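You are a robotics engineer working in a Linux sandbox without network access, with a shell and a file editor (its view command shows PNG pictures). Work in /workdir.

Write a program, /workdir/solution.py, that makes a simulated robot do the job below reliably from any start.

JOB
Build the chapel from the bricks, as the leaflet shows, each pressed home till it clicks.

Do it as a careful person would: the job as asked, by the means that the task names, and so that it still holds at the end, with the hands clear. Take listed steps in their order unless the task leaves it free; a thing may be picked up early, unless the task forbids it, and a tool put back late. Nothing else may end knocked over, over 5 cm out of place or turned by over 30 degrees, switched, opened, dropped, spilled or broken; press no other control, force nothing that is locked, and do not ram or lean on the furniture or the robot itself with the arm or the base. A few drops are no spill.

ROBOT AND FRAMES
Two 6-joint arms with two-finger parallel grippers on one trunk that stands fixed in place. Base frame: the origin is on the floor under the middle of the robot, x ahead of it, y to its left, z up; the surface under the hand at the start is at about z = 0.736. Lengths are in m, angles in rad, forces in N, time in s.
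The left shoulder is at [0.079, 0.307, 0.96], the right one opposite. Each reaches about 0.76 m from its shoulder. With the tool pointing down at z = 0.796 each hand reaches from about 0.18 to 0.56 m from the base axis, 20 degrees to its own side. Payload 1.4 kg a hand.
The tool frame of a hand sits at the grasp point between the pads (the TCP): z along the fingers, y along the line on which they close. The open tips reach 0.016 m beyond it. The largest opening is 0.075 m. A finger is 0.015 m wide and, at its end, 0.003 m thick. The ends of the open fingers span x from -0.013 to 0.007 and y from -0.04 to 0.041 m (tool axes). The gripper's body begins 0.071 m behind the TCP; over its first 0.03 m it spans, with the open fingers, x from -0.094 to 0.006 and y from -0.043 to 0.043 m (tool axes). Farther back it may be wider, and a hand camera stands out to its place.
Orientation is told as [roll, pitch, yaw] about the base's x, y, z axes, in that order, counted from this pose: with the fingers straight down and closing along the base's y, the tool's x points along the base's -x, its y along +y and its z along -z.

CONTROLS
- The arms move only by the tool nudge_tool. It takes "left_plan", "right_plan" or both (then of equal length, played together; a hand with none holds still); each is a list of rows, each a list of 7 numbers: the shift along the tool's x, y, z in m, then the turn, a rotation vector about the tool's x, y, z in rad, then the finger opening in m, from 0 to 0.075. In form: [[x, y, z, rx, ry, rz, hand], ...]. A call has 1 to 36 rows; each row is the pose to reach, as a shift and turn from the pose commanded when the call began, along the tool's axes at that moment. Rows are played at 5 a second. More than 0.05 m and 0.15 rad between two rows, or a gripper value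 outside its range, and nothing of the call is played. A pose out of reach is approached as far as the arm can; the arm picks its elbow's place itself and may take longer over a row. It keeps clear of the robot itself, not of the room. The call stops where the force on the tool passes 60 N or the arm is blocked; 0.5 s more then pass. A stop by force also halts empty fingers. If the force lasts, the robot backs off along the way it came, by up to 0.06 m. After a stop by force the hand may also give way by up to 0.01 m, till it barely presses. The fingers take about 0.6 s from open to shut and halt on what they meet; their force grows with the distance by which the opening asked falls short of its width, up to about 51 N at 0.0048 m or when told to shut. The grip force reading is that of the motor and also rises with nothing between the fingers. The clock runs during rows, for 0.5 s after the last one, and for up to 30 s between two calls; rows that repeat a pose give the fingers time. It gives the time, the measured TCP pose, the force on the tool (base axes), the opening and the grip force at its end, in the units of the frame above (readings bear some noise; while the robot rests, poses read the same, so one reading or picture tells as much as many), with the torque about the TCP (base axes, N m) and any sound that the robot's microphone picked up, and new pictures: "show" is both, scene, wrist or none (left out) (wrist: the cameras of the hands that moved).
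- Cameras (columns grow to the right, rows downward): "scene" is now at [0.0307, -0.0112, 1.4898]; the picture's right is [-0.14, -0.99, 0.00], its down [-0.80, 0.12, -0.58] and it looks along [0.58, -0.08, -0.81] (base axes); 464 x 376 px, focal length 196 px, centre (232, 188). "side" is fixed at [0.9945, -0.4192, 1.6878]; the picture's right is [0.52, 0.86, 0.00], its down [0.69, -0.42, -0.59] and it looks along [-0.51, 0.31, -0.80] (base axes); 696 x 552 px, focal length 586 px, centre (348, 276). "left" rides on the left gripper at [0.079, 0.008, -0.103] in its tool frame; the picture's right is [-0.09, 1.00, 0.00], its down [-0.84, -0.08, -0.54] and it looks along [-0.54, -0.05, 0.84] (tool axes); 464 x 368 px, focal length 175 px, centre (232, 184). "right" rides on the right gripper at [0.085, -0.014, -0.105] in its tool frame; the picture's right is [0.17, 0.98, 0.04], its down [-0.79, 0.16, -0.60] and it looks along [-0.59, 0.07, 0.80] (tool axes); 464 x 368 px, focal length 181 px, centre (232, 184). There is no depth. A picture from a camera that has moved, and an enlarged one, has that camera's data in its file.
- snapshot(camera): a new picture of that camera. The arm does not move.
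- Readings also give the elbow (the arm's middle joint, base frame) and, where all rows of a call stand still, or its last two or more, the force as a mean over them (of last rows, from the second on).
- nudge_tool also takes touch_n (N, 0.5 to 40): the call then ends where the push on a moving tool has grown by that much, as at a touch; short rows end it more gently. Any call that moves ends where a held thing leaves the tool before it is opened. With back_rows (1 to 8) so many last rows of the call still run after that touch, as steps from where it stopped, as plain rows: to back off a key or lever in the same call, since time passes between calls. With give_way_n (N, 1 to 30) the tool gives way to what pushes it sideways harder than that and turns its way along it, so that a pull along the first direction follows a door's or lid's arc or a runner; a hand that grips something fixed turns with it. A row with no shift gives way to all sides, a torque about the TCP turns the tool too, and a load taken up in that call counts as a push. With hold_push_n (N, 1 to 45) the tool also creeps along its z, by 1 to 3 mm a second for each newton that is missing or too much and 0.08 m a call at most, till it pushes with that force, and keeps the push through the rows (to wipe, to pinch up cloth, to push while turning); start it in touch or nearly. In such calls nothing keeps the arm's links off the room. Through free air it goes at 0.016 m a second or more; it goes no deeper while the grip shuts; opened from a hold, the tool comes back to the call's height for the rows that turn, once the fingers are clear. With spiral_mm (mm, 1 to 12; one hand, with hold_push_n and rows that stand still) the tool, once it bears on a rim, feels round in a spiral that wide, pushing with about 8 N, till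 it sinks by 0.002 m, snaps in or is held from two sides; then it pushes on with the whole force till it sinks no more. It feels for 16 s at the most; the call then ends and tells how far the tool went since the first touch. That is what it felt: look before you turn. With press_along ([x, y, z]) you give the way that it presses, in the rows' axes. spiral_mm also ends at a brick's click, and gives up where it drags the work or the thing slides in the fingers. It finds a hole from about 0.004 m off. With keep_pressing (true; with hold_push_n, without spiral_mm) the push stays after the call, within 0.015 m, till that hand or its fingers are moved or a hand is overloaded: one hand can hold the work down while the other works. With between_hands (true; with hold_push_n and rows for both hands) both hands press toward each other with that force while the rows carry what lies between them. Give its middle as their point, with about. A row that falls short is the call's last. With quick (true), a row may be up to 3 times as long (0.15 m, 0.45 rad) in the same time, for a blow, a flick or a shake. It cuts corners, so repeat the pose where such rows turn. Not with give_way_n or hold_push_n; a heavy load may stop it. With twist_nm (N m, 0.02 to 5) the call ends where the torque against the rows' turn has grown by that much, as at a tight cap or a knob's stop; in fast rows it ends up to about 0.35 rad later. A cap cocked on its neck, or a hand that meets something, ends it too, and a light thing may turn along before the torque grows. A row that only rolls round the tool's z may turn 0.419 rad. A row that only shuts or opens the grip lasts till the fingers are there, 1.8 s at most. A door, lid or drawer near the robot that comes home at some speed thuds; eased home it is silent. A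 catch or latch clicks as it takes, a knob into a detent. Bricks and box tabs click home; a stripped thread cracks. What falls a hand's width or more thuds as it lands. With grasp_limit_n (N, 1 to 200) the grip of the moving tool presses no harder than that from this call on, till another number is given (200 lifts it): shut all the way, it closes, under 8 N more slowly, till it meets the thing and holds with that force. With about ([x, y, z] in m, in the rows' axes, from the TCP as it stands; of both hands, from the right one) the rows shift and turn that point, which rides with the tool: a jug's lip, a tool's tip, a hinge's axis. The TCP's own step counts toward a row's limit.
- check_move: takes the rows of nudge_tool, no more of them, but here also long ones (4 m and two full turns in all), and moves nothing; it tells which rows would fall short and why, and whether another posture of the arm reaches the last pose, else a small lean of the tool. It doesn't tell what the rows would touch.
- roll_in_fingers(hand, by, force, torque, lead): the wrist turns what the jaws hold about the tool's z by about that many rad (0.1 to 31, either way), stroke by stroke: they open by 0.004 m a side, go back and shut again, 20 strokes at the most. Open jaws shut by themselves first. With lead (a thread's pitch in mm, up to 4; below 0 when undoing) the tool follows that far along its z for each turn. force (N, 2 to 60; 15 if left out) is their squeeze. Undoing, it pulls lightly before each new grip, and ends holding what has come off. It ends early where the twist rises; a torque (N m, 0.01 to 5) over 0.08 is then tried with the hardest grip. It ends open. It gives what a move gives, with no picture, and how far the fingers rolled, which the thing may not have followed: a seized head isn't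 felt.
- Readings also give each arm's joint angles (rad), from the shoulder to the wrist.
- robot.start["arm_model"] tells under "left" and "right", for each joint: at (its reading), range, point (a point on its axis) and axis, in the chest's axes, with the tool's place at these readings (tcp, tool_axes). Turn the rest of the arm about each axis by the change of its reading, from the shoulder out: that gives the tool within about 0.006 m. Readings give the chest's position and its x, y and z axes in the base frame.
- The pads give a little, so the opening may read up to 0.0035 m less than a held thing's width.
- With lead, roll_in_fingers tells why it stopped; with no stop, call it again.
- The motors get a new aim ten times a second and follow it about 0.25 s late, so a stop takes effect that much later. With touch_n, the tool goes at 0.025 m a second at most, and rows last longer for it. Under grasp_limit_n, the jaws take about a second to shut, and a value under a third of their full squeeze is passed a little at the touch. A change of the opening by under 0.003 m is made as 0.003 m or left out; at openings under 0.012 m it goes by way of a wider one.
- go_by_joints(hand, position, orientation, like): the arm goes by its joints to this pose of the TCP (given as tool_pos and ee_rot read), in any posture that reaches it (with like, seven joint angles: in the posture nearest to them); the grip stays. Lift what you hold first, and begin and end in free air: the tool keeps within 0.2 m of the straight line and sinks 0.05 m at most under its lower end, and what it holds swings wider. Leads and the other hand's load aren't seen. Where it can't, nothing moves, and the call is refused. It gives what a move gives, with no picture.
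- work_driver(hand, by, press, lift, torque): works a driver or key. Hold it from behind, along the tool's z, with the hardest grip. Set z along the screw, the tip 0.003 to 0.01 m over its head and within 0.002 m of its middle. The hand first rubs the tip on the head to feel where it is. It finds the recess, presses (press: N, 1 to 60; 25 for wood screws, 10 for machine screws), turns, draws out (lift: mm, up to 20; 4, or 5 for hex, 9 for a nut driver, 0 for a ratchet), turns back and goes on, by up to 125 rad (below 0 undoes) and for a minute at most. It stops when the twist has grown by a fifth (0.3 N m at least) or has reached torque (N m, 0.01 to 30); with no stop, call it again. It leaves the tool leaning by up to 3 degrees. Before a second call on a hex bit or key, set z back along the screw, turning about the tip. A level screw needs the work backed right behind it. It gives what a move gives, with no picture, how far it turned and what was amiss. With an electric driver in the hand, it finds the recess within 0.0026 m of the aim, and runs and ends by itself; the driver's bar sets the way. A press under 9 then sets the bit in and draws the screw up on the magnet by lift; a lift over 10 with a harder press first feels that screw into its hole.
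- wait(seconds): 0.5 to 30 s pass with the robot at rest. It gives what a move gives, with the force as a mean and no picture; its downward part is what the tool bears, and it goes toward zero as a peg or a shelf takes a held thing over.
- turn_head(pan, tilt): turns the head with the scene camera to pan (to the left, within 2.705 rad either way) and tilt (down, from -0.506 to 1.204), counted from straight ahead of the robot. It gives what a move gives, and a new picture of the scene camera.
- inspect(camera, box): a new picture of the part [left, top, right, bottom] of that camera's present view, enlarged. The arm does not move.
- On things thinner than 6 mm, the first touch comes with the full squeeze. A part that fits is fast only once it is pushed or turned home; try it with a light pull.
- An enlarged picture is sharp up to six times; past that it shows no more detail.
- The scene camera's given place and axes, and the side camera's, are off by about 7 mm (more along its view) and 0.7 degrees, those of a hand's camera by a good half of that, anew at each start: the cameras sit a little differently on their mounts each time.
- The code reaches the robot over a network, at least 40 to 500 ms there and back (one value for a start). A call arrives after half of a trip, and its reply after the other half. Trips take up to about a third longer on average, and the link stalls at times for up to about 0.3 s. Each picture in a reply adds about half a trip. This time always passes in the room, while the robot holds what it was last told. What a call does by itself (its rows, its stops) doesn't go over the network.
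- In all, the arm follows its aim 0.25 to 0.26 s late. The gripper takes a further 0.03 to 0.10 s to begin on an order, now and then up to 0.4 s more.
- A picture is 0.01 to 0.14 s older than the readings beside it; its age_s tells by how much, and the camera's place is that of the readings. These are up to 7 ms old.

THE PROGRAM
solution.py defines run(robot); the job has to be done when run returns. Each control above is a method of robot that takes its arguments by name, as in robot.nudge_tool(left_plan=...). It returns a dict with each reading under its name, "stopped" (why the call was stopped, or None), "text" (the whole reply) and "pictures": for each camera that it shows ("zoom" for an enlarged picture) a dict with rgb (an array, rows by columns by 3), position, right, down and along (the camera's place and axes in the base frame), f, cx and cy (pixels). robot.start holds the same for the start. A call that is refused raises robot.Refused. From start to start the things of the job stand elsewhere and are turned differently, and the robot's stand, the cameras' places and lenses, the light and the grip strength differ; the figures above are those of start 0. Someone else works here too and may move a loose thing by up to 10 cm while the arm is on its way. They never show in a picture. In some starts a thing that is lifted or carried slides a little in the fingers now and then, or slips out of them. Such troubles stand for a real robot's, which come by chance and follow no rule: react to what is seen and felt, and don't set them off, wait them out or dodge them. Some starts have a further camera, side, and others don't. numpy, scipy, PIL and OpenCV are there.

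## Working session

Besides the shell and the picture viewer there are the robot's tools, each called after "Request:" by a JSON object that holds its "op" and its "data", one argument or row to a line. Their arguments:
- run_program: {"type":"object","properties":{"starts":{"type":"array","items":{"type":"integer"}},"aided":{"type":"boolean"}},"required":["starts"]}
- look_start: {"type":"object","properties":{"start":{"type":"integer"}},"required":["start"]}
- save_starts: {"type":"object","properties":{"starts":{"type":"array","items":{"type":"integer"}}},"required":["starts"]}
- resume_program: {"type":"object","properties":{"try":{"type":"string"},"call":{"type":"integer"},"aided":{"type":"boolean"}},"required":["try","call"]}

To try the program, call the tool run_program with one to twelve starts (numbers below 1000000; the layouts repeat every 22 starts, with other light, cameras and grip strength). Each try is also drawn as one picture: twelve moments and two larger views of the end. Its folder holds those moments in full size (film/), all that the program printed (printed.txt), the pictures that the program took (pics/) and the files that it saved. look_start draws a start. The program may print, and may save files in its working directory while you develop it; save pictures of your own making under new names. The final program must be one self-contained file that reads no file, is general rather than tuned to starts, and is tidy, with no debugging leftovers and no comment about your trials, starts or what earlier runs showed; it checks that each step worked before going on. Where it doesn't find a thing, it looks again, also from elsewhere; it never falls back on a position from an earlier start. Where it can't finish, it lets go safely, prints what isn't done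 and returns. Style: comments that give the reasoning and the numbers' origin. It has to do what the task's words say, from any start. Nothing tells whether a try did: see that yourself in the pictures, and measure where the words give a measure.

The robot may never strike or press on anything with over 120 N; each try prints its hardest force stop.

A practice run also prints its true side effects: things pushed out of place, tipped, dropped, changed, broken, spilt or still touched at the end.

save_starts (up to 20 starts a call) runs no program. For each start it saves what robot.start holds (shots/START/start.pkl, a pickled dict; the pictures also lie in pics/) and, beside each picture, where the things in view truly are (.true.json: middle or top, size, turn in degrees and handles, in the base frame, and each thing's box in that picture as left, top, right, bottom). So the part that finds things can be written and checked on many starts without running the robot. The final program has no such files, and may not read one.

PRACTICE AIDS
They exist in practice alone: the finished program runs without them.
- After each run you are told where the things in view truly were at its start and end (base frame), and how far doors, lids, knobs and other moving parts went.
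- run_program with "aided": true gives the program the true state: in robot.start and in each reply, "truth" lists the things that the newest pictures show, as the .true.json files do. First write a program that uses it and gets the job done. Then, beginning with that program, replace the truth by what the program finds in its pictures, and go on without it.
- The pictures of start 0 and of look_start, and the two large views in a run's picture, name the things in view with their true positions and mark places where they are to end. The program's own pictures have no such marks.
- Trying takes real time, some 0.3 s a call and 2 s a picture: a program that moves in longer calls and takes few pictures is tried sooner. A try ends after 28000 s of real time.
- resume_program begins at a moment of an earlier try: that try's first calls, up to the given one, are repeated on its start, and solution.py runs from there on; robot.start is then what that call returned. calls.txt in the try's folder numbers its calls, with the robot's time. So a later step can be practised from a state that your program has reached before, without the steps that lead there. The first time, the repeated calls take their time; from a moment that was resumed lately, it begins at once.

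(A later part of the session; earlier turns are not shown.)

```bash
cd /workdir && wc -l src/*.py dev/*.py && cat src/a_geom.py src/b_view.py
```

```text
   264 src/a_geom.py
   192 src/b_view.py
   431 src/c_survey.py
   331 src/d_arm.py
   433 src/e_room.py
   302 src/f_hand.py
   259 src/g_fit.py
   274 src/h_build.py
     7 dev/call.py
    38 dev/debug.py
     9 dev/ed.py
     8 dev/ev.py
    97 dev/exp1.py
    24 dev/exp2.py
    22 dev/exp3.py
    15 dev/exp4.py
    10 dev/exp5.py
    32 dev/exp6.py
    27 dev/exp7.py
    88 dev/expbase.py
    40 dev/kin.py
    14 dev/lib.py
     7 dev/make.py
     8 dev/mont.py
    13 dev/pr.py
    11 dev/presses.py
    14 dev/rec.py
    22 dev/scat.py
    12 dev/seek.py
    18 dev/show.py
    64 dev/sim.py
    15 dev/state.py
    13 dev/steps.py
    19 dev/sv.py
    14 dev/takes.py
     6 dev/tr.py
  3153 total
from collections import namedtuple
from contextlib import suppress
from copy import copy
from itertools import islice, product

import cv2
import numpy as np
from scipy.optimize import linear_sum_assignment
from scipy.spatial import ConvexHull
from scipy.spatial.transform import Rotation

cv2.setNumThreads(1)
UP = np.array([0.0, 0.0, 1.0])


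# ---------------------------------------------------------------- poses (4 x 4 matrices)

def pose(position=(0, 0, 0), turn=(0, 0, 0)):
    """A pose from a place and a rotation vector or matrix."""
    out = np.eye(4)
    turn = np.asarray(turn, float)
    out[:3, :3] = turn if turn.ndim == 2 else cv2.Rodrigues(turn)[0]
    out[:3, 3] = position
    return out


def flat(x, y, z, yaw):
    return pose((x, y, z), (0, 0, yaw))


def inverse(frame):
    return pose(-frame[:3, :3].T @ frame[:3, 3], frame[:3, :3].T)


def apply(frame, points):
    return np.asarray(points) @ frame[:3, :3].T + frame[:3, 3]


def shifted(frame, by):
    return pose(frame[:3, 3] + by, frame[:3, :3])


def turn_of(frame):
    return Rotation.from_matrix(frame[:3, :3]).as_rotvec()


def yaw_of(frame):
    return np.arctan2(frame[1, 0], frame[0, 0])


def wrap(angle, period=2 * np.pi):
    return (angle + period / 2) % period - period / 2


def norm(vector):
    return np.linalg.norm(vector, axis=-1)


def levelled(frame):
    return flat(*frame[:3, 3], yaw_of(frame))


def tilt_of(frame):
    return np.arccos(np.clip(frame[2, 2], -1, 1))


# ---------------------------------------------------------------- the bricks

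# Measured on the bricks: twice the size of the common small ones, with hollow studs.
PITCH, BRICK, THIN = 0.016, 0.0192, 0.0064
STUD_RADIUS, HOLE_RADIUS, STUD_HEIGHT = 0.0047, 0.003, 0.0041
PLAY = 0.0001        # each side lies this far inside the stud grid
SLOPE_LIP = 0.0068   # height of a roof brick's low end
WALL, TUBE_RADIUS, PIN_RADIUS = 0.003, 0.0065, 0.0032   # of the hollow underside


class Solid:
    """A convex body: its corners, face planes and the edges between the faces."""

    studs = np.zeros((0, 3))

    def __init__(self, corners):
        self.corners = np.array(corners, float)
        planes = np.unique(ConvexHull(self.corners).equations.round(7) + 0.0, axis=0)
        self.normals, self.offsets = planes[:, :3], planes[:, 3]
        on_face = np.abs(self.corners @ self.normals.T + self.offsets) < 1e-6
        self.faces = [np.flatnonzero(column) for column in on_face.T]
        self.edges = []
        for a in range(len(self.corners)):
            for b in range(a):
                shared = np.flatnonzero(on_face[a] & on_face[b])
                if len(shared) == 2:
                    self.edges.append((a, b, *shared))

    def hides(self, eye, points, margin=-0.0003):
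        """Which points are behind the body, grown by margin, as seen from eye."""
        start = self.normals @ eye + self.offsets - margin
        rate = (points - eye) @ self.normals.T
        with np.errstate(divide='ignore', invalid='ignore'):
            cross = -start / rate
        enter = np.where(rate < 0, cross, 0).max(axis=1)
        leave = np.where(rate >= 0, cross, 1).min(axis=1)
        return enter < np.minimum(leave, 1)


def line(a, b, step, sign=0, weight=1.0):
    """Samples of a straight edge: rows of point, tangent, sign and weight.

    The sign is 1 where the picture is brighter to the right of the tangent, -1 for the left, 0 for either.
    """
    along = np.subtract(b, a)
    count = max(1, round(norm(along) / step))
    rows = np.empty((count, 8))
    rows[:, :3] = a + np.outer((np.arange(count) + 0.5) / count, along)
    rows[:, 3:] = *along / norm(along), sign, weight
    return rows


def rings(middles, radius, step, sign=0):
    """As line, for level circles that run anticlockwise as seen from above."""
    count = max(8, round(2 * np.pi * radius / step))
    angle = np.arange(count) * 2 * np.pi / count
    ring = np.zeros((count, 8))
    ring[:, 0], ring[:, 1] = radius * np.cos(angle), radius * np.sin(angle)
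    ring[:, 3], ring[:, 4], ring[:, 6], ring[:, 7] = -np.sin(angle), np.cos(angle), sign, 1.0
    return (ring + np.pad(middles, ((0, 0), (0, 5)))[:, None]).reshape(-1, 8)


def grid(long, wide, height):
    return np.array([((i - (long - 1) / 2) * PITCH, (j - (wide - 1) / 2) * PITCH, height)
                     for i in range(long) for j in range(wide)])


class Shape(Solid):
    """An upright brick; the origin is the middle of its underside, x runs along its length."""

    def __init__(self, name, long, wide, height, studded=True, sloped=False):
        self.name, self.height, self.sloped, self.narrow = name, height, sloped, wide == 1
        self.kind, self.rest = self, np.eye(4)   # see Fallen
        self.half = np.array([long, wide]) * PITCH / 2 - PLAY
        x, y = self.half
        profile = [(-x, 0), (x, 0), (x, height), (-x, height)]
        if studded:
            self.studs = grid(long, wide, height + STUD_HEIGHT)
        if sloped:   # the high end, with the one row of studs, is at +x
            profile[3:] = [(x + PLAY - PITCH, height), (-x, SLOPE_LIP)]
            self.studs = self.studs[-wide:]
        super().__init__([(u, side, z) for u, z in profile for side in (-y, y)])
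        self.tubes = grid(long - 1, max(wide - 1, 1), 0)
        # the turn after which the shape looks the same again
        self.period = 2 * np.pi if sloped else np.pi / 2 if long == wide else np.pi
        self.top = height + STUD_HEIGHT * studded
        self.middle, self.radius = UP * height / 2, norm(self.half)
        self.crown = self.studs.mean(axis=0) if studded else UP * height   # where to press on it

    def outline(self, eye, step):
        """The samples of the edges that face the eye. The ends of studs, tubes and walls are brighter than their sides."""
        rows = []
        facing = self.normals @ eye + self.offsets > 0
        for a, b, one, other in self.edges:
            if facing[one] or facing[other]:
                blunt = self.normals[one] @ self.normals[other] > 0.7
                rows.append(line(self.corners[a], self.corners[b], step, weight=0.3 if blunt else 1.0))
        if eye[2] > self.top:
            rows += [rings(self.studs, HOLE_RADIUS, step, 1), rings(self.studs, STUD_RADIUS, step, -1)]
        if eye[2] < -0.25 * norm(eye):
            inner = np.array([(-1, -1, 0), (1, -1, 0), (1, 1, 0), (-1, 1, 0)]) * (*self.half - WALL, 0)
            rows += [line(inner[k - 1], inner[k], step, -1) for k in range(4)]
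            rows += [rings(self.tubes, radius, step, sign)
                     for radius, sign in ([(PIN_RADIUS, 1)] if self.narrow else [(TUBE_RADIUS, 1), (STUD_RADIUS, -1)])]
        rows = np.vstack(rows)
        return rows[~self.studs_hide(eye, rows[:, :3])]

    def studs_hide(self, eye, points):
        hidden = np.zeros(len(points), bool)
        top = self.height + STUD_HEIGHT
        if len(self.studs) and eye[2] > top:
            low = np.flatnonzero(points[:, 2] < top - 0.001)
            for level in (top, top - STUD_HEIGHT / 2):
                share = (level - eye[2]) / (points[low, 2] - eye[2])
                passing = eye[:2] + share[:, None] * (points[low, :2] - eye[:2])
                hidden[low] |= (norm(passing[:, None] - self.studs[:, :2]) < STUD_RADIUS + 0.0004).any(axis=1)
        return hidden


class Fallen(Solid):
    """A kind of brick on its side, its end or its back. The origin is beneath its middle, and z is up.

    rest is the pose of the upright brick's frame in this one.
    """

    def __init__(self, kind, turn):
        points = apply(pose(turn=turn), np.vstack([kind.corners, rings(kind.studs, STUD_RADIUS, 1)[:, :3]]))
        low, high = points.min(axis=0), points.max(axis=0)
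        self.kind, self.rest = kind, pose((*-(low + high)[:2] / 2, -low[2]), turn)
        super().__init__(apply(self.rest, kind.corners))
        self.studs = apply(self.rest, kind.studs)
        self.half, self.top = (high - low)[:2] / 2, (high - low)[2]
        self.middle, self.radius, self.crown = UP * self.top / 2, norm(self.half), UP * self.top
        self.period = kind.period if self.rest[2, 2] < -0.5 else 2 * np.pi
        self.name = kind.name + str(np.degrees(turn[:2]).round().astype(int))  #D

    def outline(self, eye, step):
        """The upright brick's edges; from the side, its studs show their outlines instead of their ends."""
        kind, eye = self.kind, apply(inverse(self.rest), eye)
        rows = kind.outline(eye, step)
        if abs(eye[2]) < 0.7 * norm(eye):
            aside = np.cross(UP, eye) * STUD_RADIUS / norm(eye[:2])
            flanks = [line(end - UP * STUD_HEIGHT, end, step) for end in np.vstack([kind.studs + aside, kind.studs - aside])]
            studs = np.vstack(flanks + [rings(kind.studs, STUD_RADIUS, 1.5 * step)])
            rows = np.vstack([rows[rows[:, 2] < kind.height + 0.001], studs[~kind.hides(eye, studs[:, :3])]])
        return np.column_stack([apply(self.rest, rows[:, :3]), rows[:, 3:6] @ self.rest[:3, :3].T, rows[:, 6:]])


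def falls(kind, alike=False):
    """The ways in which a kind of brick can lie other than upright; with alike, also those that look the same."""
    quarter = np.pi / 2
    if kind.sloped:   # it does not stand on its low end; on its back it rests on that end and on its studs
        back = np.pi - np.arctan2(kind.top - SLOPE_LIP, kind.crown[0] - STUD_RADIUS + kind.half[0])
        turns = [(0, -back, 0), (quarter, 0, 0), (-quarter, 0, 0), (0, quarter, 0)]
    else:
        turns = [(np.pi, 0, 0), (quarter, 0, 0), (0, quarter, 0), (-quarter, 0, 0), (0, -quarter, 0)]
        turns = turns[:5 if alike else 2 if kind.half[0] == kind.half[1] else 3]
    return [Fallen(kind, turn) for turn in turns]


BASE = Shape('base plate', 10, 6, THIN)
TILE = Shape('2x2 tile', 2, 2, THIN, studded=False)
PLATE = Shape('2x2 plate', 2, 2, THIN)
SLOPE = Shape('2x3 sloped brick', 3, 2, BRICK, sloped=True)
B22, B23, B24 = (Shape(f'2x{n} brick', n, 2, BRICK) for n in (2, 3, 4))
B12, B14 = (Shape(f'1x{n} brick', n, 1, BRICK) for n in (2, 4))
# Each kind of loose brick, in all the ways it can lie.
RESTS = {kind: [kind] + falls(kind) for kind in (TILE, PLATE, SLOPE, B22, B23, B24, B12, B14)}


# ---------------------------------------------------------------- the chapel, from the leaflet

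Step = namedtuple('Step', 'shape colour slot')


def step(shape, colour, x, y, level, yaw=0):
    """x and y in studs from the base plate's middle, to the right and to the back; level in bricks."""
    return Step(shape, colour, flat(x * PITCH, y * PITCH, THIN + level * BRICK, yaw))


# The leaflet's order. Within one of its pictures the middle piece goes first, so that no piece
# has to be fitted between two others.
CHAPEL = (
    step(TILE, 'beige', 0, -1, 0), step(B22, 'brown', 0, 1, 0),
    step(B23, 'grey', -2.5, 1, 0), step(B23, 'grey', 2.5, 1, 0),
    step(B22, 'brown', 0, 1, 1), step(B23, 'blue', -2.5, 1, 1), step(B23, 'purple', 2.5, 1, 1),
    step(B24, 'white', -2, 1, 2), step(B24, 'white', 2, 1, 2),
    step(B22, 'white', 0, 1, 3), step(SLOPE, 'red', -2.5, 1, 3), step(SLOPE, 'red', 2.5, 1, 3, np.pi),
    step(B22, 'light blue', 0, 1, 4), step(PLATE, 'red', 0, 1, 5),
    step(B12, 'yellow', 0, 0.5, 16 / 3), step(B12, 'yellow', 0, 0.5, 19 / 3),
    step(B14, 'yellow', 0, 0.5, 22 / 3), step(B12, 'yellow', 0, 0.5, 25 / 3),
)
SPARES = ((B24, 'red'), (B22, 'grey'))   # on the table, but not in the leaflet


def chapel_parts(count):
    """The base plate and the first count pieces, as (shape, pose on the base plate)."""
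    return [(BASE, np.eye(4))] + [(shape, slot) for shape, _, slot in CHAPEL[:count]]


# ---------------------------------------------------------------- fitting shapes to pictures

def visible_edges(parts, eye, step, blinds=()):
    """The edge samples of parts, a list of (shape, pose), that the eye can see.

    blinds are further (solid, pose, margin) that only hide things. Column 8 numbers the part.
    """
    blocks = []
    for index, (shape, frame) in enumerate(parts):
        rows = shape.outline(apply(inverse(frame), eye), step)
        rows[:, :3] = apply(frame, rows[:, :3])
        rows[:, 3:6] = rows[:, 3:6] @ frame[:3, :3].T
        blocks.append(np.column_stack([rows, np.full(len(rows), index)]))
    rows = np.vstack(blocks)
    for index, (shape, frame) in enumerate(parts if len(parts) > 1 else ()):
        local, local_eye = apply(inverse(frame), rows[:, :3]), apply(inverse(frame), eye)
        hidden = shape.hides(local_eye, local) | shape.studs_hide(local_eye, local)
        rows = rows[~hidden | (rows[:, 8] == index)]
    for solid, frame, margin in blinds:
        back = inverse(frame)
        rows = rows[~solid.hides(apply(back, eye), apply(back, rows[:, :3]), margin)]
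    return rows


def seen_edges(parts, frame, step, blinds=()):
    """As visible_edges, with the parts' pose and the blinds given in the camera's frame."""
    back = inverse(frame)
    return visible_edges(parts, back[:3, 3], step, [(solid, back @ own, margin) for solid, own, margin in blinds])


class View:
    """A picture with its pinhole camera. Poses that its methods take are in the camera's frame."""

    DIRECTIONS = 16

    def __init__(self, picture):
        self.rgb = picture['rgb']
        self.f = picture['f']
        self.centre = np.array([picture['cx'], picture['cy']]) - 0.5   # pixel centres at whole numbers
        axes = np.column_stack([picture['right'], picture['down'], picture['along']])
        self.frame = pose(picture['position'], Rotation.from_matrix(axes).as_matrix())
        self.size = np.array(self.rgb.shape[1::-1])
        self.mask = np.ones(self.rgb.shape[:2], bool)   # where the search sees edges
        self._slopes = {}

    def within(self, mask):
        view = copy(self)
        view.mask, view._slopes = mask, {}
        return view

    def project(self, points):
        return self.f * points[..., :2] / np.maximum(points[..., 2:], 1e-3) + self.centre

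    def ray(self, pixel):
        plane = (np.asarray(pixel) - self.centre) / self.f
        return np.concatenate([plane, np.ones_like(plane[..., :1])], axis=-1)

    def inside(self, pixels, border=2):
        return ((pixels >= border) & (pixels < self.size - 1 - border)).all(axis=-1)

    def slopes(self, blur):
        """Gradients of the log picture, so that dark bricks' edges count like bright ones'."""
        if blur not in self._slopes:
            smooth = cv2.GaussianBlur(np.log(self.rgb.astype(np.float32) + 30), (0, 0), blur)
            scale = (blur + 0.5) * 2.5 / 8   # a step of 1 then reads as about 1
            self._slopes[blur] = (cv2.Sobel(smooth, -1, 1, 0, scale=scale), cv2.Sobel(smooth, -1, 0, 1, scale=scale))
        return self._slopes[blur]

    def lay(self, rows, frame):
        """Where edge samples fall in the picture: points, pixels and the edges' unit normals."""
        points = apply(frame, rows[:, :3])
        pixels = self.project(points)
        tangent = self.project(points + 1e-4 * rows[:, 3:6] @ frame[:3, :3].T) - pixels
        tangent /= np.maximum(norm(tangent), 1e-9)[:, None]
        return points, pixels, np.column_stack([-tangent[:, 1], tangent[:, 0]])

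    def across(self, pixels, normals, signs, offsets, blur):
        """The contrast across each edge sample at the given offsets along its normal."""
        where = (pixels[:, None] + offsets[:, None] * normals[:, None]).astype(np.float32)
        gx, gy = (cv2.remap(g, where[..., 0], where[..., 1], cv2.INTER_LINEAR) for g in self.slopes(blur))
        nx, ny = normals[:, 0, None, None], normals[:, 1, None, None]
        square, oblique = gx * nx + gy * ny, gy * nx - gx * ny
        contrast = np.where(signs[:, None] == 0, np.sqrt((square ** 2).mean(axis=2)), signs[:, None] * square.mean(axis=2))
        return np.maximum(contrast - 0.7 * np.sqrt((oblique ** 2).mean(axis=2)), 0)

    def evidence(self, rows, frame, slack=0.0004):
        """For each sample in the picture, from 0 to 1, how clearly an edge runs within slack of it."""
        points, pixels, normals = self.lay(rows, frame)
        reach = max(0.8, slack * self.f / np.median(points[:, 2]))
        signed, either = (saturate(self.across(pixels, normals, signs, np.linspace(-reach, reach, 5), 0.8).max(axis=1))
                          for signs in (rows[:, 6], 0 * rows[:, 6]))
        # In glare a brick's top outshines its studs, so the wrong sign counts too, for less.
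        return np.maximum(signed, 0.7 * either), self.inside(pixels)

    def quality(self, rows, frame):
        if len(rows) < 10:
            return 0.0
        seen, inside = self.evidence(rows, frame)
        return float(np.average(seen, weights=rows[:, 7] * inside + 1e-9)) if inside.sum() >= 10 else 0.0

    def support(self, rows, frame):
        """How much of the picture the samples explain, less how much they claim that is not there."""
        seen, inside = self.evidence(rows, frame)
        return ((seen - 0.5) * rows[:, 7] * inside).sum()

    def refine(self, rows, frame, spread, reaches=(0.002, 0.0014, 0.001, 0.0007, 0.0005, 0.0005), prior=None):
        """Moves the pose till the edge samples lie on the picture's edges (robust least squares).

        spread is how far the pose may be from prior: shifts along and turns about its own axes.
        reaches is how far from each sample an edge is sought, round by round.
        """
        prior = frame if prior is None else prior
        stiffness = np.diag(1 / np.square(spread))
        for reach in reaches:
            points, pixels, normals = self.lay(rows, frame)
            keep = self.inside(pixels)
            if keep.sum() < 10:
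                break
            points, pixels, normals, used = points[keep], pixels[keep], normals[keep], rows[keep]
            span = max(1.5, reach * self.f / np.median(points[:, 2]))
            offsets = np.linspace(-span, span, 17)
            contrast = self.across(pixels, normals, used[:, 6], offsets, 0.8 if span < 5 else 1.4)
            peak = (contrast[:, 1:-1] >= contrast[:, :-2]) & (contrast[:, 1:-1] >= contrast[:, 2:])
            merit = peak * np.sqrt(contrast[:, 1:-1]) * np.exp(-0.5 * (offsets[1:-1] / span) ** 2)
            best = merit.argmax(axis=1) + 1
            left, top, right = (contrast[np.arange(len(best)), best + k] for k in (-1, 0, 1))
            between = np.clip(0.5 * (left - right) / np.minimum(left - 2 * top + right, -1e-6), -0.5, 0.5)
            miss = offsets[best] + between * (offsets[1] - offsets[0])
            weight = used[:, 7] * saturate(top) * (merit.max(axis=1) > 0)
            # how a sample moves along its normal, in pixels, when its point moves
            pull = np.column_stack([normals, -(normals * points[:, :2]).sum(axis=1) / points[:, 2]])
            pull = (pull * (self.f / points[:, 2:])) @ frame[:3, :3]
            jacobian = np.column_stack([pull, np.cross(used[:, :3], pull)])
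            away = inverse(prior) @ frame
            away = np.concatenate([away[:3, 3], turn_of(away)])
            step = np.zeros(6)
            for width in (1.0, 0.5, 0.35):
                robust = weight / (1 + ((miss - jacobian @ step) / (width * span)) ** 2) ** 2
                robust = robust / EDGE_NOISE ** 2
                step = np.linalg.solve(jacobian.T @ (jacobian * robust[:, None]) + stiffness,
                                       jacobian.T @ (robust * miss) - stiffness @ away)
            frame = frame @ pose(step[:3], step[3:])
        return frame

    def edge_maps(self, shrink):
        """For the search: per direction, how clearly an edge runs at each pixel of a shrunk picture."""
        key = ('maps', shrink)
        if key not in self._slopes:
            size = tuple(int(n) for n in self.size // shrink)
            crop = self.rgb[:size[1] * shrink, :size[0] * shrink]
            small = np.log(cv2.resize(crop.astype(np.float32), size, interpolation=cv2.INTER_AREA) + 30)
            small = cv2.GaussianBlur(small, (0, 0), 0.6)
            gx, gy = cv2.Sobel(small, -1, 1, 0, scale=0.34), cv2.Sobel(small, -1, 0, 1, scale=0.34)
            xx, xy, yy, x, y = (g.mean(axis=2) for g in (gx * gx, gx * gy, gy * gy, gx, gy))
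            maps = np.zeros((2, self.DIRECTIONS, size[1], size[0]), np.uint8)
            for k in range(self.DIRECTIONS):
                c, s = (float(f(2 * np.pi * k / self.DIRECTIONS)) for f in (np.cos, np.sin))
                square = np.maximum(c * c * xx + 2 * c * s * xy + s * s * yy, 0)
                oblique = 0.7 * np.sqrt(np.maximum(xx + yy - square, 0))
                maps[0, k] = 255 * saturate(np.maximum(np.sqrt(square) - oblique, 0))
                maps[1, k] = 255 * saturate(np.maximum(c * x + s * y - oblique, 0))
            self._slopes[key] = maps.reshape(-1, size[1], size[0]) * self.mask[::shrink, ::shrink][:size[1], :size[0]]
        return self._slopes[key]

    def slide(self, rows, frame, radius, shrink):
        """The samples' mean evidence for every shift of up to radius shrunk pixels in the picture."""
        maps = self.edge_maps(shrink)
        _, pixels, normals = self.lay(rows, frame)
        normals = normals * np.where(rows[:, 6] < 0, -1, 1)[:, None]
        layers = np.round(np.arctan2(normals[:, 1], normals[:, 0]) * self.DIRECTIONS / (2 * np.pi)).astype(int)
        layers = layers % self.DIRECTIONS + self.DIRECTIONS * (rows[:, 6] != 0)
        corner = np.round((pixels + 0.5) / shrink - 0.5).astype(int) - radius
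        width = 2 * radius + 1
        total = np.zeros((width, width), np.int32)
        height_of, width_of = maps.shape[1:]
        for layer, (u, v) in zip(layers.tolist(), corner.tolist()):
            if 0 <= u <= width_of - width and 0 <= v <= height_of - width:
                total += maps[layer, v:v + width, u:u + width]
            elif -width < u < width_of and -width < v < height_of:
                patch = maps[layer, max(v, 0):v + width, max(u, 0):u + width]
                total[max(-v, 0):max(-v, 0) + patch.shape[0], max(-u, 0):max(-u, 0) + patch.shape[1]] += patch
        return total / (255.0 * len(rows))


EDGE_NOISE = 1.5   # pixels; more than one sample's scatter, since neighbours err together


def saturate(contrast):
    """0 for grain (about 0.03 in the log picture), near 1 for any clear edge."""
    return contrast ** 2 / (contrast ** 2 + 0.07 ** 2)
```

```bash
cd /workdir && cat src/c_survey.py
```

```text
# ---------------------------------------------------------------- finding pieces on the table

def footprint(shape, frame):
    x, y = shape.half
    return apply(frame, [(-x, -y, 0), (x, -y, 0), (x, y, 0), (-x, y, 0)])[:, :2]


def overlap(one, other):
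    return cv2.intersectConvexConvex(np.float32(one * 1000), np.float32(other * 1000))[0] * 1e-6


def on_level(view, camera, pixels, height):
    """Where the rays through these pixels meet the level plane at height."""
    rays = view.ray(pixels) @ camera[:3, :3].T
    return camera[:3, 3] + rays * ((height - camera[2, 3]) / rays[..., 2:])


def mosaic(tiles):
    """Joins overlapping enlarged pictures of one camera and focal length into one picture."""
    origin = np.max([(t['cx'], t['cy']) for t in tiles], axis=0)
    shifts = [origin - (t['cx'], t['cy']) for t in tiles]
    size = tuple(int(n) for n in np.max(shifts, axis=0) + tiles[0]['rgb'].shape[1::-1] - 1)
    joined = np.zeros((size[1], size[0], 3), np.uint8)
    filled = np.zeros((size[1], size[0]), bool)
    for tile, (u, v) in zip(tiles, shifts):
        move = np.float32([[1, 0, u], [0, 1, v]])
        laid = cv2.warpAffine(tile['rgb'], move, size, borderMode=cv2.BORDER_REPLICATE)
        covered = cv2.warpAffine(np.ones(tile['rgb'].shape[:2], np.uint8), move, size, flags=cv2.INTER_NEAREST) > 0
        shared = covered & filled
        # Each picture has its own exposure; a step at a seam would read as an edge.
        gain = np.median((joined[shared] + 1.0) / (laid[shared] + 1.0), axis=0) if shared.any() else 1
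        joined[covered & ~filled] = np.clip(laid[covered & ~filled] * gain, 0, 255)
        filled |= covered
    return dict(tiles[0], rgb=joined, cx=origin[0], cy=origin[1])


def cropped(picture, low, high):
    low = np.maximum(low, 0).astype(int)
    return dict(picture, rgb=picture['rgb'][low[1]:int(high[1]), low[0]:int(high[0])],
                cx=picture['cx'] - low[0], cy=picture['cy'] - low[1])


def bare_table(rgb, middle):
    """The table top: the smooth region, free of edges, that covers most of the mask middle."""
    smooth = cv2.GaussianBlur(np.log(rgb.astype(np.float32) + 30), (0, 0), 1.2)
    steep = cv2.magnitude(cv2.Sobel(smooth, -1, 1, 0), cv2.Sobel(smooth, -1, 0, 1)).max(axis=2) * 0.53
    tint = smooth - smooth.mean(axis=2, keepdims=True)
    coloured = np.abs(tint - np.median(tint[middle], axis=0)).max(axis=2) > 0.1
    busy = cv2.morphologyEx(np.uint8((steep > 0.11) | coloured), cv2.MORPH_CLOSE, np.ones((5, 5), np.uint8))
    _, labels = cv2.connectedComponents(1 - busy, connectivity=4)
    votes = np.bincount(labels[middle])
    votes[0] = 0
    return labels == votes.argmax()


def edge_headings(view, camera, mask, height):
    """The likeliest headings, modulo a quarter turn, of the straight level edges within mask."""
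    gx, gy = view.slopes(1.4)
    channel = (gx ** 2 + gy ** 2).argmax(axis=2)[..., None]
    gx, gy = (np.take_along_axis(g, channel, 2)[..., 0][mask] for g in (gx, gy))
    pixels = np.argwhere(mask)[:, ::-1].astype(float)
    strength = np.hypot(gx, gy) + 1e-9
    run = (on_level(view, camera, pixels + np.column_stack([-gy, gx]) / strength[:, None], height)
           - on_level(view, camera, pixels, height))
    degrees = np.degrees(np.arctan2(run[:, 1], run[:, 0])).round().astype(int) % 90
    votes = np.bincount(degrees, np.minimum(strength, 0.5) ** 2, 90)
    votes = sum(np.roll(votes, k) * (4 - abs(k)) for k in range(-3, 4))
    headings = []
    for _ in range(3):
        peak = int(votes.argmax())
        headings.append(np.radians(peak))
        votes[np.arange(peak - 7, peak + 8) % 90] = 0
    return headings


def silhouettes(view, parts):
    """The pixels that show any of parts, a list of (solid, pose in the camera's frame)."""
    mask = np.zeros(view.rgb.shape[:2], np.uint8)
    for solid, frame, *_ in parts:
        points = apply(frame, np.vstack([solid.corners, solid.studs]))
        if points[:, 2].min() > 0.01:
            cv2.fillConvexPoly(mask, cv2.convexHull(np.int32(view.project(points).round())), 1)
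    return mask > 0


def grown(mask, by):
    return (cv2.dilate if by > 0 else cv2.erode)(np.uint8(mask), np.ones((2 * abs(by) + 1,) * 2, np.uint8)) > 0


def colour_of(view, shape, frame):
    """Brightness, red over green and blue over green of a fitted shape, as logs against the table's."""
    mask = silhouettes(view, [(shape, frame)])
    millimetre = max(1, round(0.001 * view.f / frame[2, 3]))
    inner, around = grown(mask, -millimetre), grown(mask, 20 * millimetre) & ~grown(mask, 8 * millimetre)
    if inner.sum() < 10 or around.sum() < 10:
        return np.zeros(3)
    colours, ground = np.log(view.rgb[inner] + 12.0), np.log(view.rgb[around] + 12.0)
    grey = np.ptp(ground, axis=1) < 0.3
    ground = ground[grey] if grey.sum() > 10 else ground
    # Glare bleaches a brick's top, so its colour is read from its darker part.
    order = np.argsort(colours.mean(axis=1))
    red, green, blue = colours[order[len(order) // 10:len(order) // 2]].mean(axis=0) - np.median(ground, axis=0)
    return np.array([(red + green + blue) / 3, red - green, blue - green])


# What colour_of gives for each plastic, and how much that varies with light and camera.
COLOURS = {
    'green': ((-0.95, -1.1, -0.85), (0.3, 0.25, 0.25)),
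    'red': ((-1.2, 1.65, 0.1), (0.3, 0.3, 0.45)),
    'purple': ((-1.25, 0.52, 0.98), (0.3, 0.15, 0.18)),
    'blue': ((-1.35, -0.55, 0.98), (0.3, 0.2, 0.18)),
    'light blue': ((-0.4, -0.4, 0.22), (0.3, 0.1, 0.1)),
    'yellow': ((-0.9, 0.5, -1.12), (0.3, 0.13, 0.25)),
    'brown': ((-1.6, 0.48, -0.21), (0.3, 0.15, 0.15)),
    'grey': ((-0.75, 0.01, 0.01), (0.25, 0.06, 0.06)),
    'white': ((0.1, 0.04, -0.05), (0.25, 0.06, 0.06)),
    'beige': ((0.3, 0.07, -0.25), (0.3, 0.08, 0.13)),
}


def colour_miss(colour, name):
    """By how many spreads a colour misses a plastic's; glare may add white light, at a price."""
    (level, red, blue), spread = COLOURS[name]
    glare = np.array([0, 0.02, 0.05, 0.1, 0.2, 0.4, 0.8, 1.4])
    plain = np.array([red, 0, blue]) + level - (red + blue) / 3
    seen = np.log(np.exp(2.2 * plain) + glare[:, None]) / 2.2   # light adds up before the camera's gamma
    seen = np.column_stack([seen.mean(axis=1), seen[:, 0] - seen[:, 1], seen[:, 2] - seen[:, 1]])
    return float(np.sqrt((((seen - colour) / spread) ** 2).sum(axis=1) + 9 * np.sqrt(glare)).min())


# The colours in which each shape lies on the table, spare bricks included.
STOCK = {BASE: ('green',), TILE: ('beige',), PLATE: ('red',), SLOPE: ('red',), B12: ('yellow',), B14: ('yellow',),
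         B22: ('brown', 'white', 'light blue', 'grey'), B23: ('grey', 'blue', 'purple'), B24: ('white', 'red')}


class Sighting:
    """A shape found in a picture: its pose in the room, how well it fits and its colour."""

    def __init__(self, view, camera, shape, frame, rows):
        self.shape, self.frame = shape, camera @ frame
        evidence, inside = view.evidence(rows, frame)
        self.quality = np.average(evidence * inside, weights=rows[:, 7])
        plain = rows[:, 6] == 0
        if shape is TILE:   # its few edges are easily matched, so its top has to be blank as well
            ghosts = [other.outline(inverse(frame)[:3, 3], 0.0015) for other in (PLATE, RESTS[TILE][1])]
            self.quality = min(self.quality, *(1.1 - view.quality(ghost[ghost[:, 6] != 0], frame) for ghost in ghosts))
        elif shape not in RESTS and not plain.all():   # a brick on its back has to show its hollow
            self.quality = min(self.quality, evidence[~plain].mean() + 0.1)
        self.colour = colour_of(view, shape, frame)
        oddness = min(colour_miss(self.colour, name) for name in STOCK[shape.kind])
        # Part of a brick fits a smaller shape as well as the whole fits its own, but is worth less.
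        self.worth = (self.quality - 0.42) * rows[:, 7].sum() / (1 + min(oddness / 6, 1) ** 2)


def search_patch(view, camera, mask, table):
    """Tries each small shape near the middle of mask, along the headings of the edges there."""
    to_camera, radius = inverse(camera), 26
    middle = on_level(view, camera, np.argwhere(mask).mean(axis=0)[::-1], table + 0.012)
    headings = edge_headings(view, camera, mask, table + 0.012)
    trials = []
    for shape in sum(RESTS.values(), []):
        own = []
        for yaw in np.add.outer(headings, np.arange(0, shape.period - 0.1, np.pi / 2)).ravel():
            frame = flat(middle[0], middle[1], table, yaw)
            rows = visible_edges([(shape, np.eye(4))], apply(inverse(frame), camera[:3, 3]), 0.003)
            scores = view.slide(rows, to_camera @ frame, radius, 1)
            shift = np.array(np.unravel_index(scores.argmax(), scores.shape))[::-1] - radius
            frame[:3, 3] = on_level(view, camera, view.project(apply(to_camera, frame[:3, 3])) + shift, table)
            own.append(((scores.max() - 0.22) * len(rows), shape, frame))
        trials += sorted(own, key=lambda trial: -trial[0])[:2 if shape.period > 4 else 1]
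    best = max(trial[0] for trial in trials)
    sightings = []
    for worth, shape, frame in trials:
        if worth > 0.4 * best:
            rows = visible_edges([(shape, np.eye(4))], apply(inverse(frame), camera[:3, 3]), 0.0015)
            seen = view.refine(rows, to_camera @ frame, (0.003, 0.003, 0.004, 0.005, 0.005, 0.1),
                               reaches=(0.0025, 0.0018, 0.0014, 0.0012))
            sightings.append(Sighting(view, camera, shape, seen, rows))
    # A fallen brick is less likely than an upright one, and takes better proof.
    return [seen for seen in sightings if seen.quality > 0.62 and (seen.shape in RESTS or seen.quality > 0.7 and seen.worth > 35)]


def locate(view, parts, frame, radius, spread, turns=(0,), lifts=(0,), blinds=(), keep=3):
    """Finds parts near frame: slides their edges over the picture, then refines the best matches.

    turns and lifts are tried about and along the frame's z. Returns the pose and its quality.
    """
    rows = seen_edges(parts, frame, 0.003, blinds)
    rows = rows[view.inside(view.lay(rows, frame)[1])]
    if len(rows) < 10:
        return frame, 0.0
    rows = rows[np.random.default_rng(0).permutation(len(rows))[:400]]
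    anchor = rows[:, :3].mean(axis=0)
    scale = view.f / apply(frame, anchor)[2]
    shrink = max(1, round(scale * 0.0008))
    reach = max(1, round(radius * scale / shrink))
    peaks = []
    for turn in turns:
        for lift in lifts:
            trial = frame @ pose(anchor + lift * UP, turn * UP) @ pose(-anchor)
            scores = view.slide(rows, trial, reach, shrink)
            start, stiffness = apply(trial, anchor), trial[:3, :3] / np.square(spread[:3]) @ trial[:3, :3].T
            for _ in range(keep):
                v, u = np.unravel_index(scores.argmax(), scores.shape)
                ray = view.ray(view.project(start) + shrink * (np.array([u, v]) - reach))
                nearest = ray * (ray @ stiffness @ start) / (ray @ stiffness @ ray)   # as spread counts distance
                peaks.append((scores[v, u], shifted(trial, nearest - start)))
                scores[max(v - 5, 0):v + 6, max(u - 5, 0):u + 6] = 0
    results, tried = [], []
    for _, trial in sorted(peaks, key=lambda peak: -peak[0]):
        place = apply(trial, anchor)
        if len(tried) < keep and all(norm(view.project(place) - view.project(other)) > 0.005 * scale for other in tried):
            tried.append(place)
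            rows = seen_edges(parts, trial, 0.002, blinds)
            trial = view.refine(rows, trial, spread, reaches=(0.003, 0.0025, 0.002, 0.0015, 0.001))
            results.append((view.quality(rows, trial), trial))
    frame = max(results, key=lambda result: result[0])[1]
    rows = seen_edges(parts, frame, 0.0012, blinds)
    frame = view.refine(rows, frame, spread, reaches=(0.0012, 0.0008, 0.0006, 0.0005))
    return frame, view.quality(rows, frame)


def track(view, parts, frame, radius, blinds):
    """As locate, for parts whose distance and turn are known better than this picture can tell them."""
    sight = pose(frame[:3, 3], Rotation.align_vectors([frame[:3, 3]], [UP])[0].as_matrix())
    own = inverse(sight) @ frame
    found, quality = locate(view, [(shape, own @ part) for shape, part in parts], sight, radius,
                            (0.01, 0.01, 1e-5, 1e-4, 1e-4, 1e-4), blinds=blinds, keep=1)
    return found @ own, quality


def locate_on_studs(view, parts, frame, radius, spread, blinds=(), **search):
    """As locate, but also tries the fit one stud further each way: a field of studs matches there nearly as well."""
    def support(at):
        return view.support(seen_edges(parts, at, 0.002, blinds), at)

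    best = locate(view, parts, frame, radius, spread, blinds=blinds, **search)
    for _ in range(8):
        others = [locate(view, parts, best[0] @ pose((x * PITCH, y * PITCH, 0)), 0.002, spread, blinds=blinds, keep=1)
                  for x, y in ((1, 0), (-1, 0), (0, 1), (0, -1))]
        other = max(others, key=lambda result: support(result[0]))
        if support(other[0]) <= support(best[0]) + 10:
            break
        best = other
    return best


def locate_widely(view, parts, frame, blinds):
    """Finds studded parts with a camera that may look some 6 degrees away from where it is thought to."""
    best, spread = (frame, 0.0), (0.02, 0.02, 0.02, 0.1, 0.1, 0.1)
    for pitch, sway in product((0, -0.07, 0.07), repeat=2):
        if best[1] < 0.85:
            other = locate(view, parts, pose(turn=(pitch, sway, 0)) @ frame, 0.012 + 0.06 * norm(frame[:3, 3]), spread,
                           turns=np.radians([-6, -3, 0, 3, 6]), lifts=(-0.012, 0, 0.012), blinds=blinds)
            best = max(best, other, key=lambda result: result[1])
    return locate_on_studs(view, parts, best[0], 0.002, spread, blinds)


def chapel_support(view, frame, count, blinds=()):
    """How well the picture bears out that so many pieces are built, with the base plate near frame."""
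    rows = seen_edges(chapel_parts(count), frame, 0.0015, blinds)
    return view.support(rows, view.refine(rows, frame, [0.002] * 3 + [0.01] * 3, reaches=(0.0018, 0.0014, 0.001)))


def tinted(view, colour):
    """The pixels that may show this plastic, in glare or in shade."""
    logs = np.log(cv2.GaussianBlur(view.rgb.astype(np.float32), (0, 0), 1) + 12)
    tint, own = logs[..., ::2] - logs[..., 1:2], np.array(COLOURS[colour][0][1:])
    tint = tint - np.median(tint[norm(tint) <= max(0.3, norm(tint).min())], axis=0)   # the table is grey
    return norm(tint - own * np.clip(tint @ own / (own @ own), 0.25, 2)[..., None]) < 0.1 + 0.25 * norm(tint)


def tumbled_trials(view, shape, place):
    """Poses of a shape near a place, in all turns some 15 degrees apart; those that match the edge maps best first."""
    shrink, trials = max(1, round(0.0016 * view.f / place[2])), []
    sight = Rotation.align_vectors([place], [UP])[0].as_matrix()
    for k in range(200):   # a spiral that covers the sphere evenly
        around, down = k * np.pi * (3 - np.sqrt(5)) % (2 * np.pi), np.arccos(1 - (k + 0.5) / 100)
        if around < shape.kind.period:
            tipped = pose(turn=(0, down, 0)) @ pose(-shape.kind.middle, around * UP)
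            rows, own = seen_edges([(shape, np.eye(4))], pose(place, sight) @ tipped, 0.004), []
            for spin in np.radians(np.arange(0, 360, 12)):
                frame = pose(place, sight) @ pose(turn=spin * UP) @ tipped
                scores = view.slide(rows, frame, 14, shrink)
                shift = shrink * (np.array(np.unravel_index(scores.argmax(), scores.shape))[::-1] - 14)
                own.append(((scores.max() - 0.2) * np.sqrt(len(rows)), shifted(frame, np.append(shift * place[2] / view.f, 0))))
            trials += sorted(own, key=lambda trial: -trial[0])[:2]
    return [frame for _, frame in sorted(trials, key=lambda trial: -trial[0])]


def find_strayed(view, camera, table, kind, colour, known):
    """The best sighting of a piece that may lie at any tilt and on anything; or None.

    known lists what else is in the picture, as (solid, pose in the camera's frame, colour).
    """
    unit = max(1, round(0.001 * view.f / (camera[2, 3] - table)))   # about a millimetre
    own = tinted(view, colour) & ~grown(silhouettes(view, [part for part in known if part[2] in (colour, None)]), 2 * unit)
    others = silhouettes(view, known)
    busy = saturate(np.hypot(*view.slopes(0.8)).max(axis=2) / 2) * own * ~(grown(others, 3 * unit) & ~grown(others, -3 * unit))
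    busy = cv2.GaussianBlur(busy, (0, 0), 12 * unit)
    masked, shape, blinds = view.within(grown(own, 2 * unit)), Fallen(kind, (0, 0, 0)), [(*part[:2], 0) for part in known]
    sightings, enough = [], 0.4 * busy.max()
    for _ in range(3):
        pixel = np.array(np.unravel_index(busy.argmax(), busy.shape))[::-1]
        if busy.max() <= enough:
            break
        cv2.circle(busy, pixel.tolist(), 30 * unit, 0, -1)
        ray = np.outer(np.arange(0.04, 0.6, 0.003), view.ray(pixel))
        blocked = np.any([solid.hides(inverse(frame)[:3, 3], apply(inverse(frame), ray)) for solid, frame, _ in known]
                         + [apply(camera, ray)[:, 2] < table], axis=0)
        for frame in tumbled_trials(masked, shape, ray[blocked.argmax() - 5])[:20]:
            for reaches in ((0.004, 0.003, 0.0025, 0.002), (0.002, 0.0015, 0.0012, 0.001)):
                rows = seen_edges([(shape, np.eye(4))], frame, 0.0015, blinds)
                frame = view.refine(rows, frame, [0.01] * 3 + [0.2] * 3, reaches) if len(rows) else frame
            shown = silhouettes(view, [(shape, frame)])
            if len(rows) > 50 and own[shown].sum() > 0.6 * shown.sum() and apply(camera @ frame, shape.corners)[:, 2].min() > table - 0.007:
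                sightings.append(Sighting(view, camera, shape, frame, rows))
    sightings = [seen for seen in sightings if seen.quality > 0.72 and colour_miss(seen.colour, colour) < 7]
    return max(sightings, key=lambda seen: seen.worth, default=None)


class Overview:
    """What a picture from well above shows of the table, at about a pixel to the millimetre."""

    def __init__(self, picture, camera, table):
        self.picture, self.camera, self.table = picture, camera, table
        self.view = View(picture)
        middle = np.zeros(self.view.rgb.shape[:2], np.uint8)
        corners = [(x, y, table) for x, y in ((0.3, -0.3), (0.6, -0.3), (0.6, 0.3), (0.3, 0.3))]
        cv2.fillConvexPoly(middle, np.int32(self.view.project(apply(inverse(camera), corners))), 1)
        self.bare = bare_table(self.view.rgb, middle > 0)
        top = cv2.fillConvexPoly(np.zeros_like(middle), cv2.convexHull(cv2.findNonZero(np.uint8(self.bare))), 1)
        self.things = top * ~self.bare
        self.outline = self.ground_outline(top)

    def ground_outline(self, mask):
        pixels = cv2.convexHull(cv2.findNonZero(np.uint8(mask)))[:, 0]
        return np.float32(on_level(self.view, self.camera, pixels, self.table)[:, :2])

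    def covered(self, known):
        """The pixels that show any of known, a list of (shape, pose in the room)."""
        return silhouettes(self.view, [(shape, inverse(self.camera) @ frame) for shape, frame in known])

    def is_bare(self, shape, frame):
        own = self.covered([(shape, frame)])
        return (self.bare & own).sum() > 0.5 * own.sum()

    def blobs(self, known, radius):
        """What else lies on the table. Bricks have bare table about them; the pictures on the leaflet do not."""
        mask = grown(grown(self.things * ~self.covered(known), -radius), radius)
        return mask & (cv2.blur(np.float32(self.bare), (81, 81)) > 0.15)

    def leaflet(self, known):
        """The leaflet as a list of one box, or of none. It is the big thing at the table's far side."""
        mask = self.things * ~self.covered(known)
        count, labels, stats, middles = cv2.connectedComponentsWithStats(np.uint8(grown(grown(mask, -25), 25)))
        far = [k for k in range(1, count) if on_level(self.view, self.camera, middles[k], self.table)[0] > 0.6]
        if not far:
            return []
        blob = labels == max(far, key=lambda k: stats[k, 4])
        self.things = self.things * ~grown(blob, 3)
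        # Its foot is the straight part of the blob's lower border; bricks that touch it there are outvoted.
        columns = np.flatnonzero(blob.any(axis=0))
        rows = len(blob) - 1 - blob[::-1, columns].argmax(axis=0)
        border = on_level(self.view, self.camera, np.column_stack([columns, rows]), self.table)
        pairs = np.random.default_rng(0).integers(len(border), size=(200, 2))
        lines = [flat(*border[a], np.arctan2(*(border[b] - border[a])[1::-1]) - np.pi / 2) for a, b in np.sort(pairs)[:, ::-1]]
        foot = max(lines, key=lambda line: (np.abs(apply(inverse(line), border)[:, 0]) < 0.005).sum())
        back, along, _ = apply(inverse(foot), border).T
        along = along[back < 0.03]   # higher up, the card looks wider than it is
        # The card leans back by a good 15 degrees and is 0.3 m high.
        middle = foot @ pose((0, (along.min() + along.max()) / 2, 0), (0, np.radians(15), 0)) @ pose((0.1, 0, 0.16))
        return [(middle, (0.1, np.ptp(along) / 2 + 0.01, 0.18))]

    def base_plate(self, parts):
        """The pose of the base plate with what is built on it, or None."""
        red, green, blue = np.moveaxis(self.view.rgb.astype(np.int16), 2, 0)
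        greens = grown(grown(self.things * (green > 1.2 * red + 8) * (green > 1.15 * blue + 8), 7), -7)
        count, labels, stats, _ = cv2.connectedComponentsWithStats(np.uint8(greens))
        best, spread = (0.5, None), (0.01, 0.01, 0.002, 0.01, 0.01, 0.1)
        for label in np.argsort(-stats[1:, 4])[:2] + 1:
            mask = labels == label
            if stats[label, 4] < 1500 or self.bare[grown(mask, 25) & ~mask].mean() < 0.15:
                continue
            ground = on_level(self.view, self.camera, np.argwhere(mask)[:, ::-1], self.table + THIN)
            (x, y), _, angle = cv2.minAreaRect(np.float32(ground[:, :2]))
            view = View(cropped(self.picture, stats[label, :2] - 120, stats[label, :2] + stats[label, 2:4] + 80))
            for yaw in np.radians(angle) + np.arange(2 if len(parts) == 1 else 4) * np.pi / 2:
                seen, quality = locate(view, parts, inverse(self.camera) @ flat(x, y, self.table, yaw), 0.025,
                                       spread, turns=np.radians([-2, 0, 2]), keep=4)
                if quality > best[0]:
                    best = (quality, view, seen)
        return best[1] and self.camera @ locate_on_studs(best[1], parts, best[2], 0.002, spread)[0]

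    def loose_pieces(self, known):
        """Sightings of all small shapes but those in known."""
        count, labels, stats, _ = cv2.connectedComponentsWithStats(np.uint8(self.blobs(known, 4)))
        trials = []
        for label in range(1, count):
            if stats[label, 4] < 200:
                continue
            pixels = np.argwhere(labels == label)[:, ::-1]
            # A blob too big for one brick may be several that touch: search it cell by cell.
            cell = 110 if stats[label, 4] < 4500 and stats[label, 2:4].max() < 110 else 45
            cells = (pixels - pixels.min(axis=0)) // cell @ (1, 1000)
            for key in np.unique(cells):
                part = pixels[cells == key]
                if len(part) >= 200:
                    low = np.maximum(part.min(axis=0) - 70, 0)
                    view = View(cropped(self.picture, low, part.max(axis=0) + 70))
                    patch = np.zeros(view.rgb.shape[:2], np.uint8)
                    patch[part[:, 1] - low[1], part[:, 0] - low[0]] = 1
                    trials += search_patch(view, self.camera, grown(patch, 2), self.table)
        found, taken, covered = [], [footprint(*part) for part in known], self.covered(known)
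        for sighting in sorted(trials, key=lambda s: -s.worth):
            ground = footprint(sighting.shape, sighting.frame)
            if all(overlap(ground, other) < 1e-4 for other in taken):
                own = self.covered([(sighting.shape, sighting.frame)])
                if self.bare[grown(own, 16) & ~grown(own, 6)].mean() > 0.3 and (self.bare | covered)[own].mean() < 0.5:
                    found.append(sighting)
                    taken.append(ground)
                    covered |= grown(own, 3)
        return found

    def leftovers(self, known):
        """Points on the table where something of a brick's size lies that is none of known; the biggest first."""
        count, _, stats, middles = cv2.connectedComponentsWithStats(np.uint8(self.blobs(known, 7)))
        return [on_level(self.view, self.camera, middles[k], self.table + 0.01)
                for k in sorted(range(1, count), key=lambda k: -stats[k, 4])]
```

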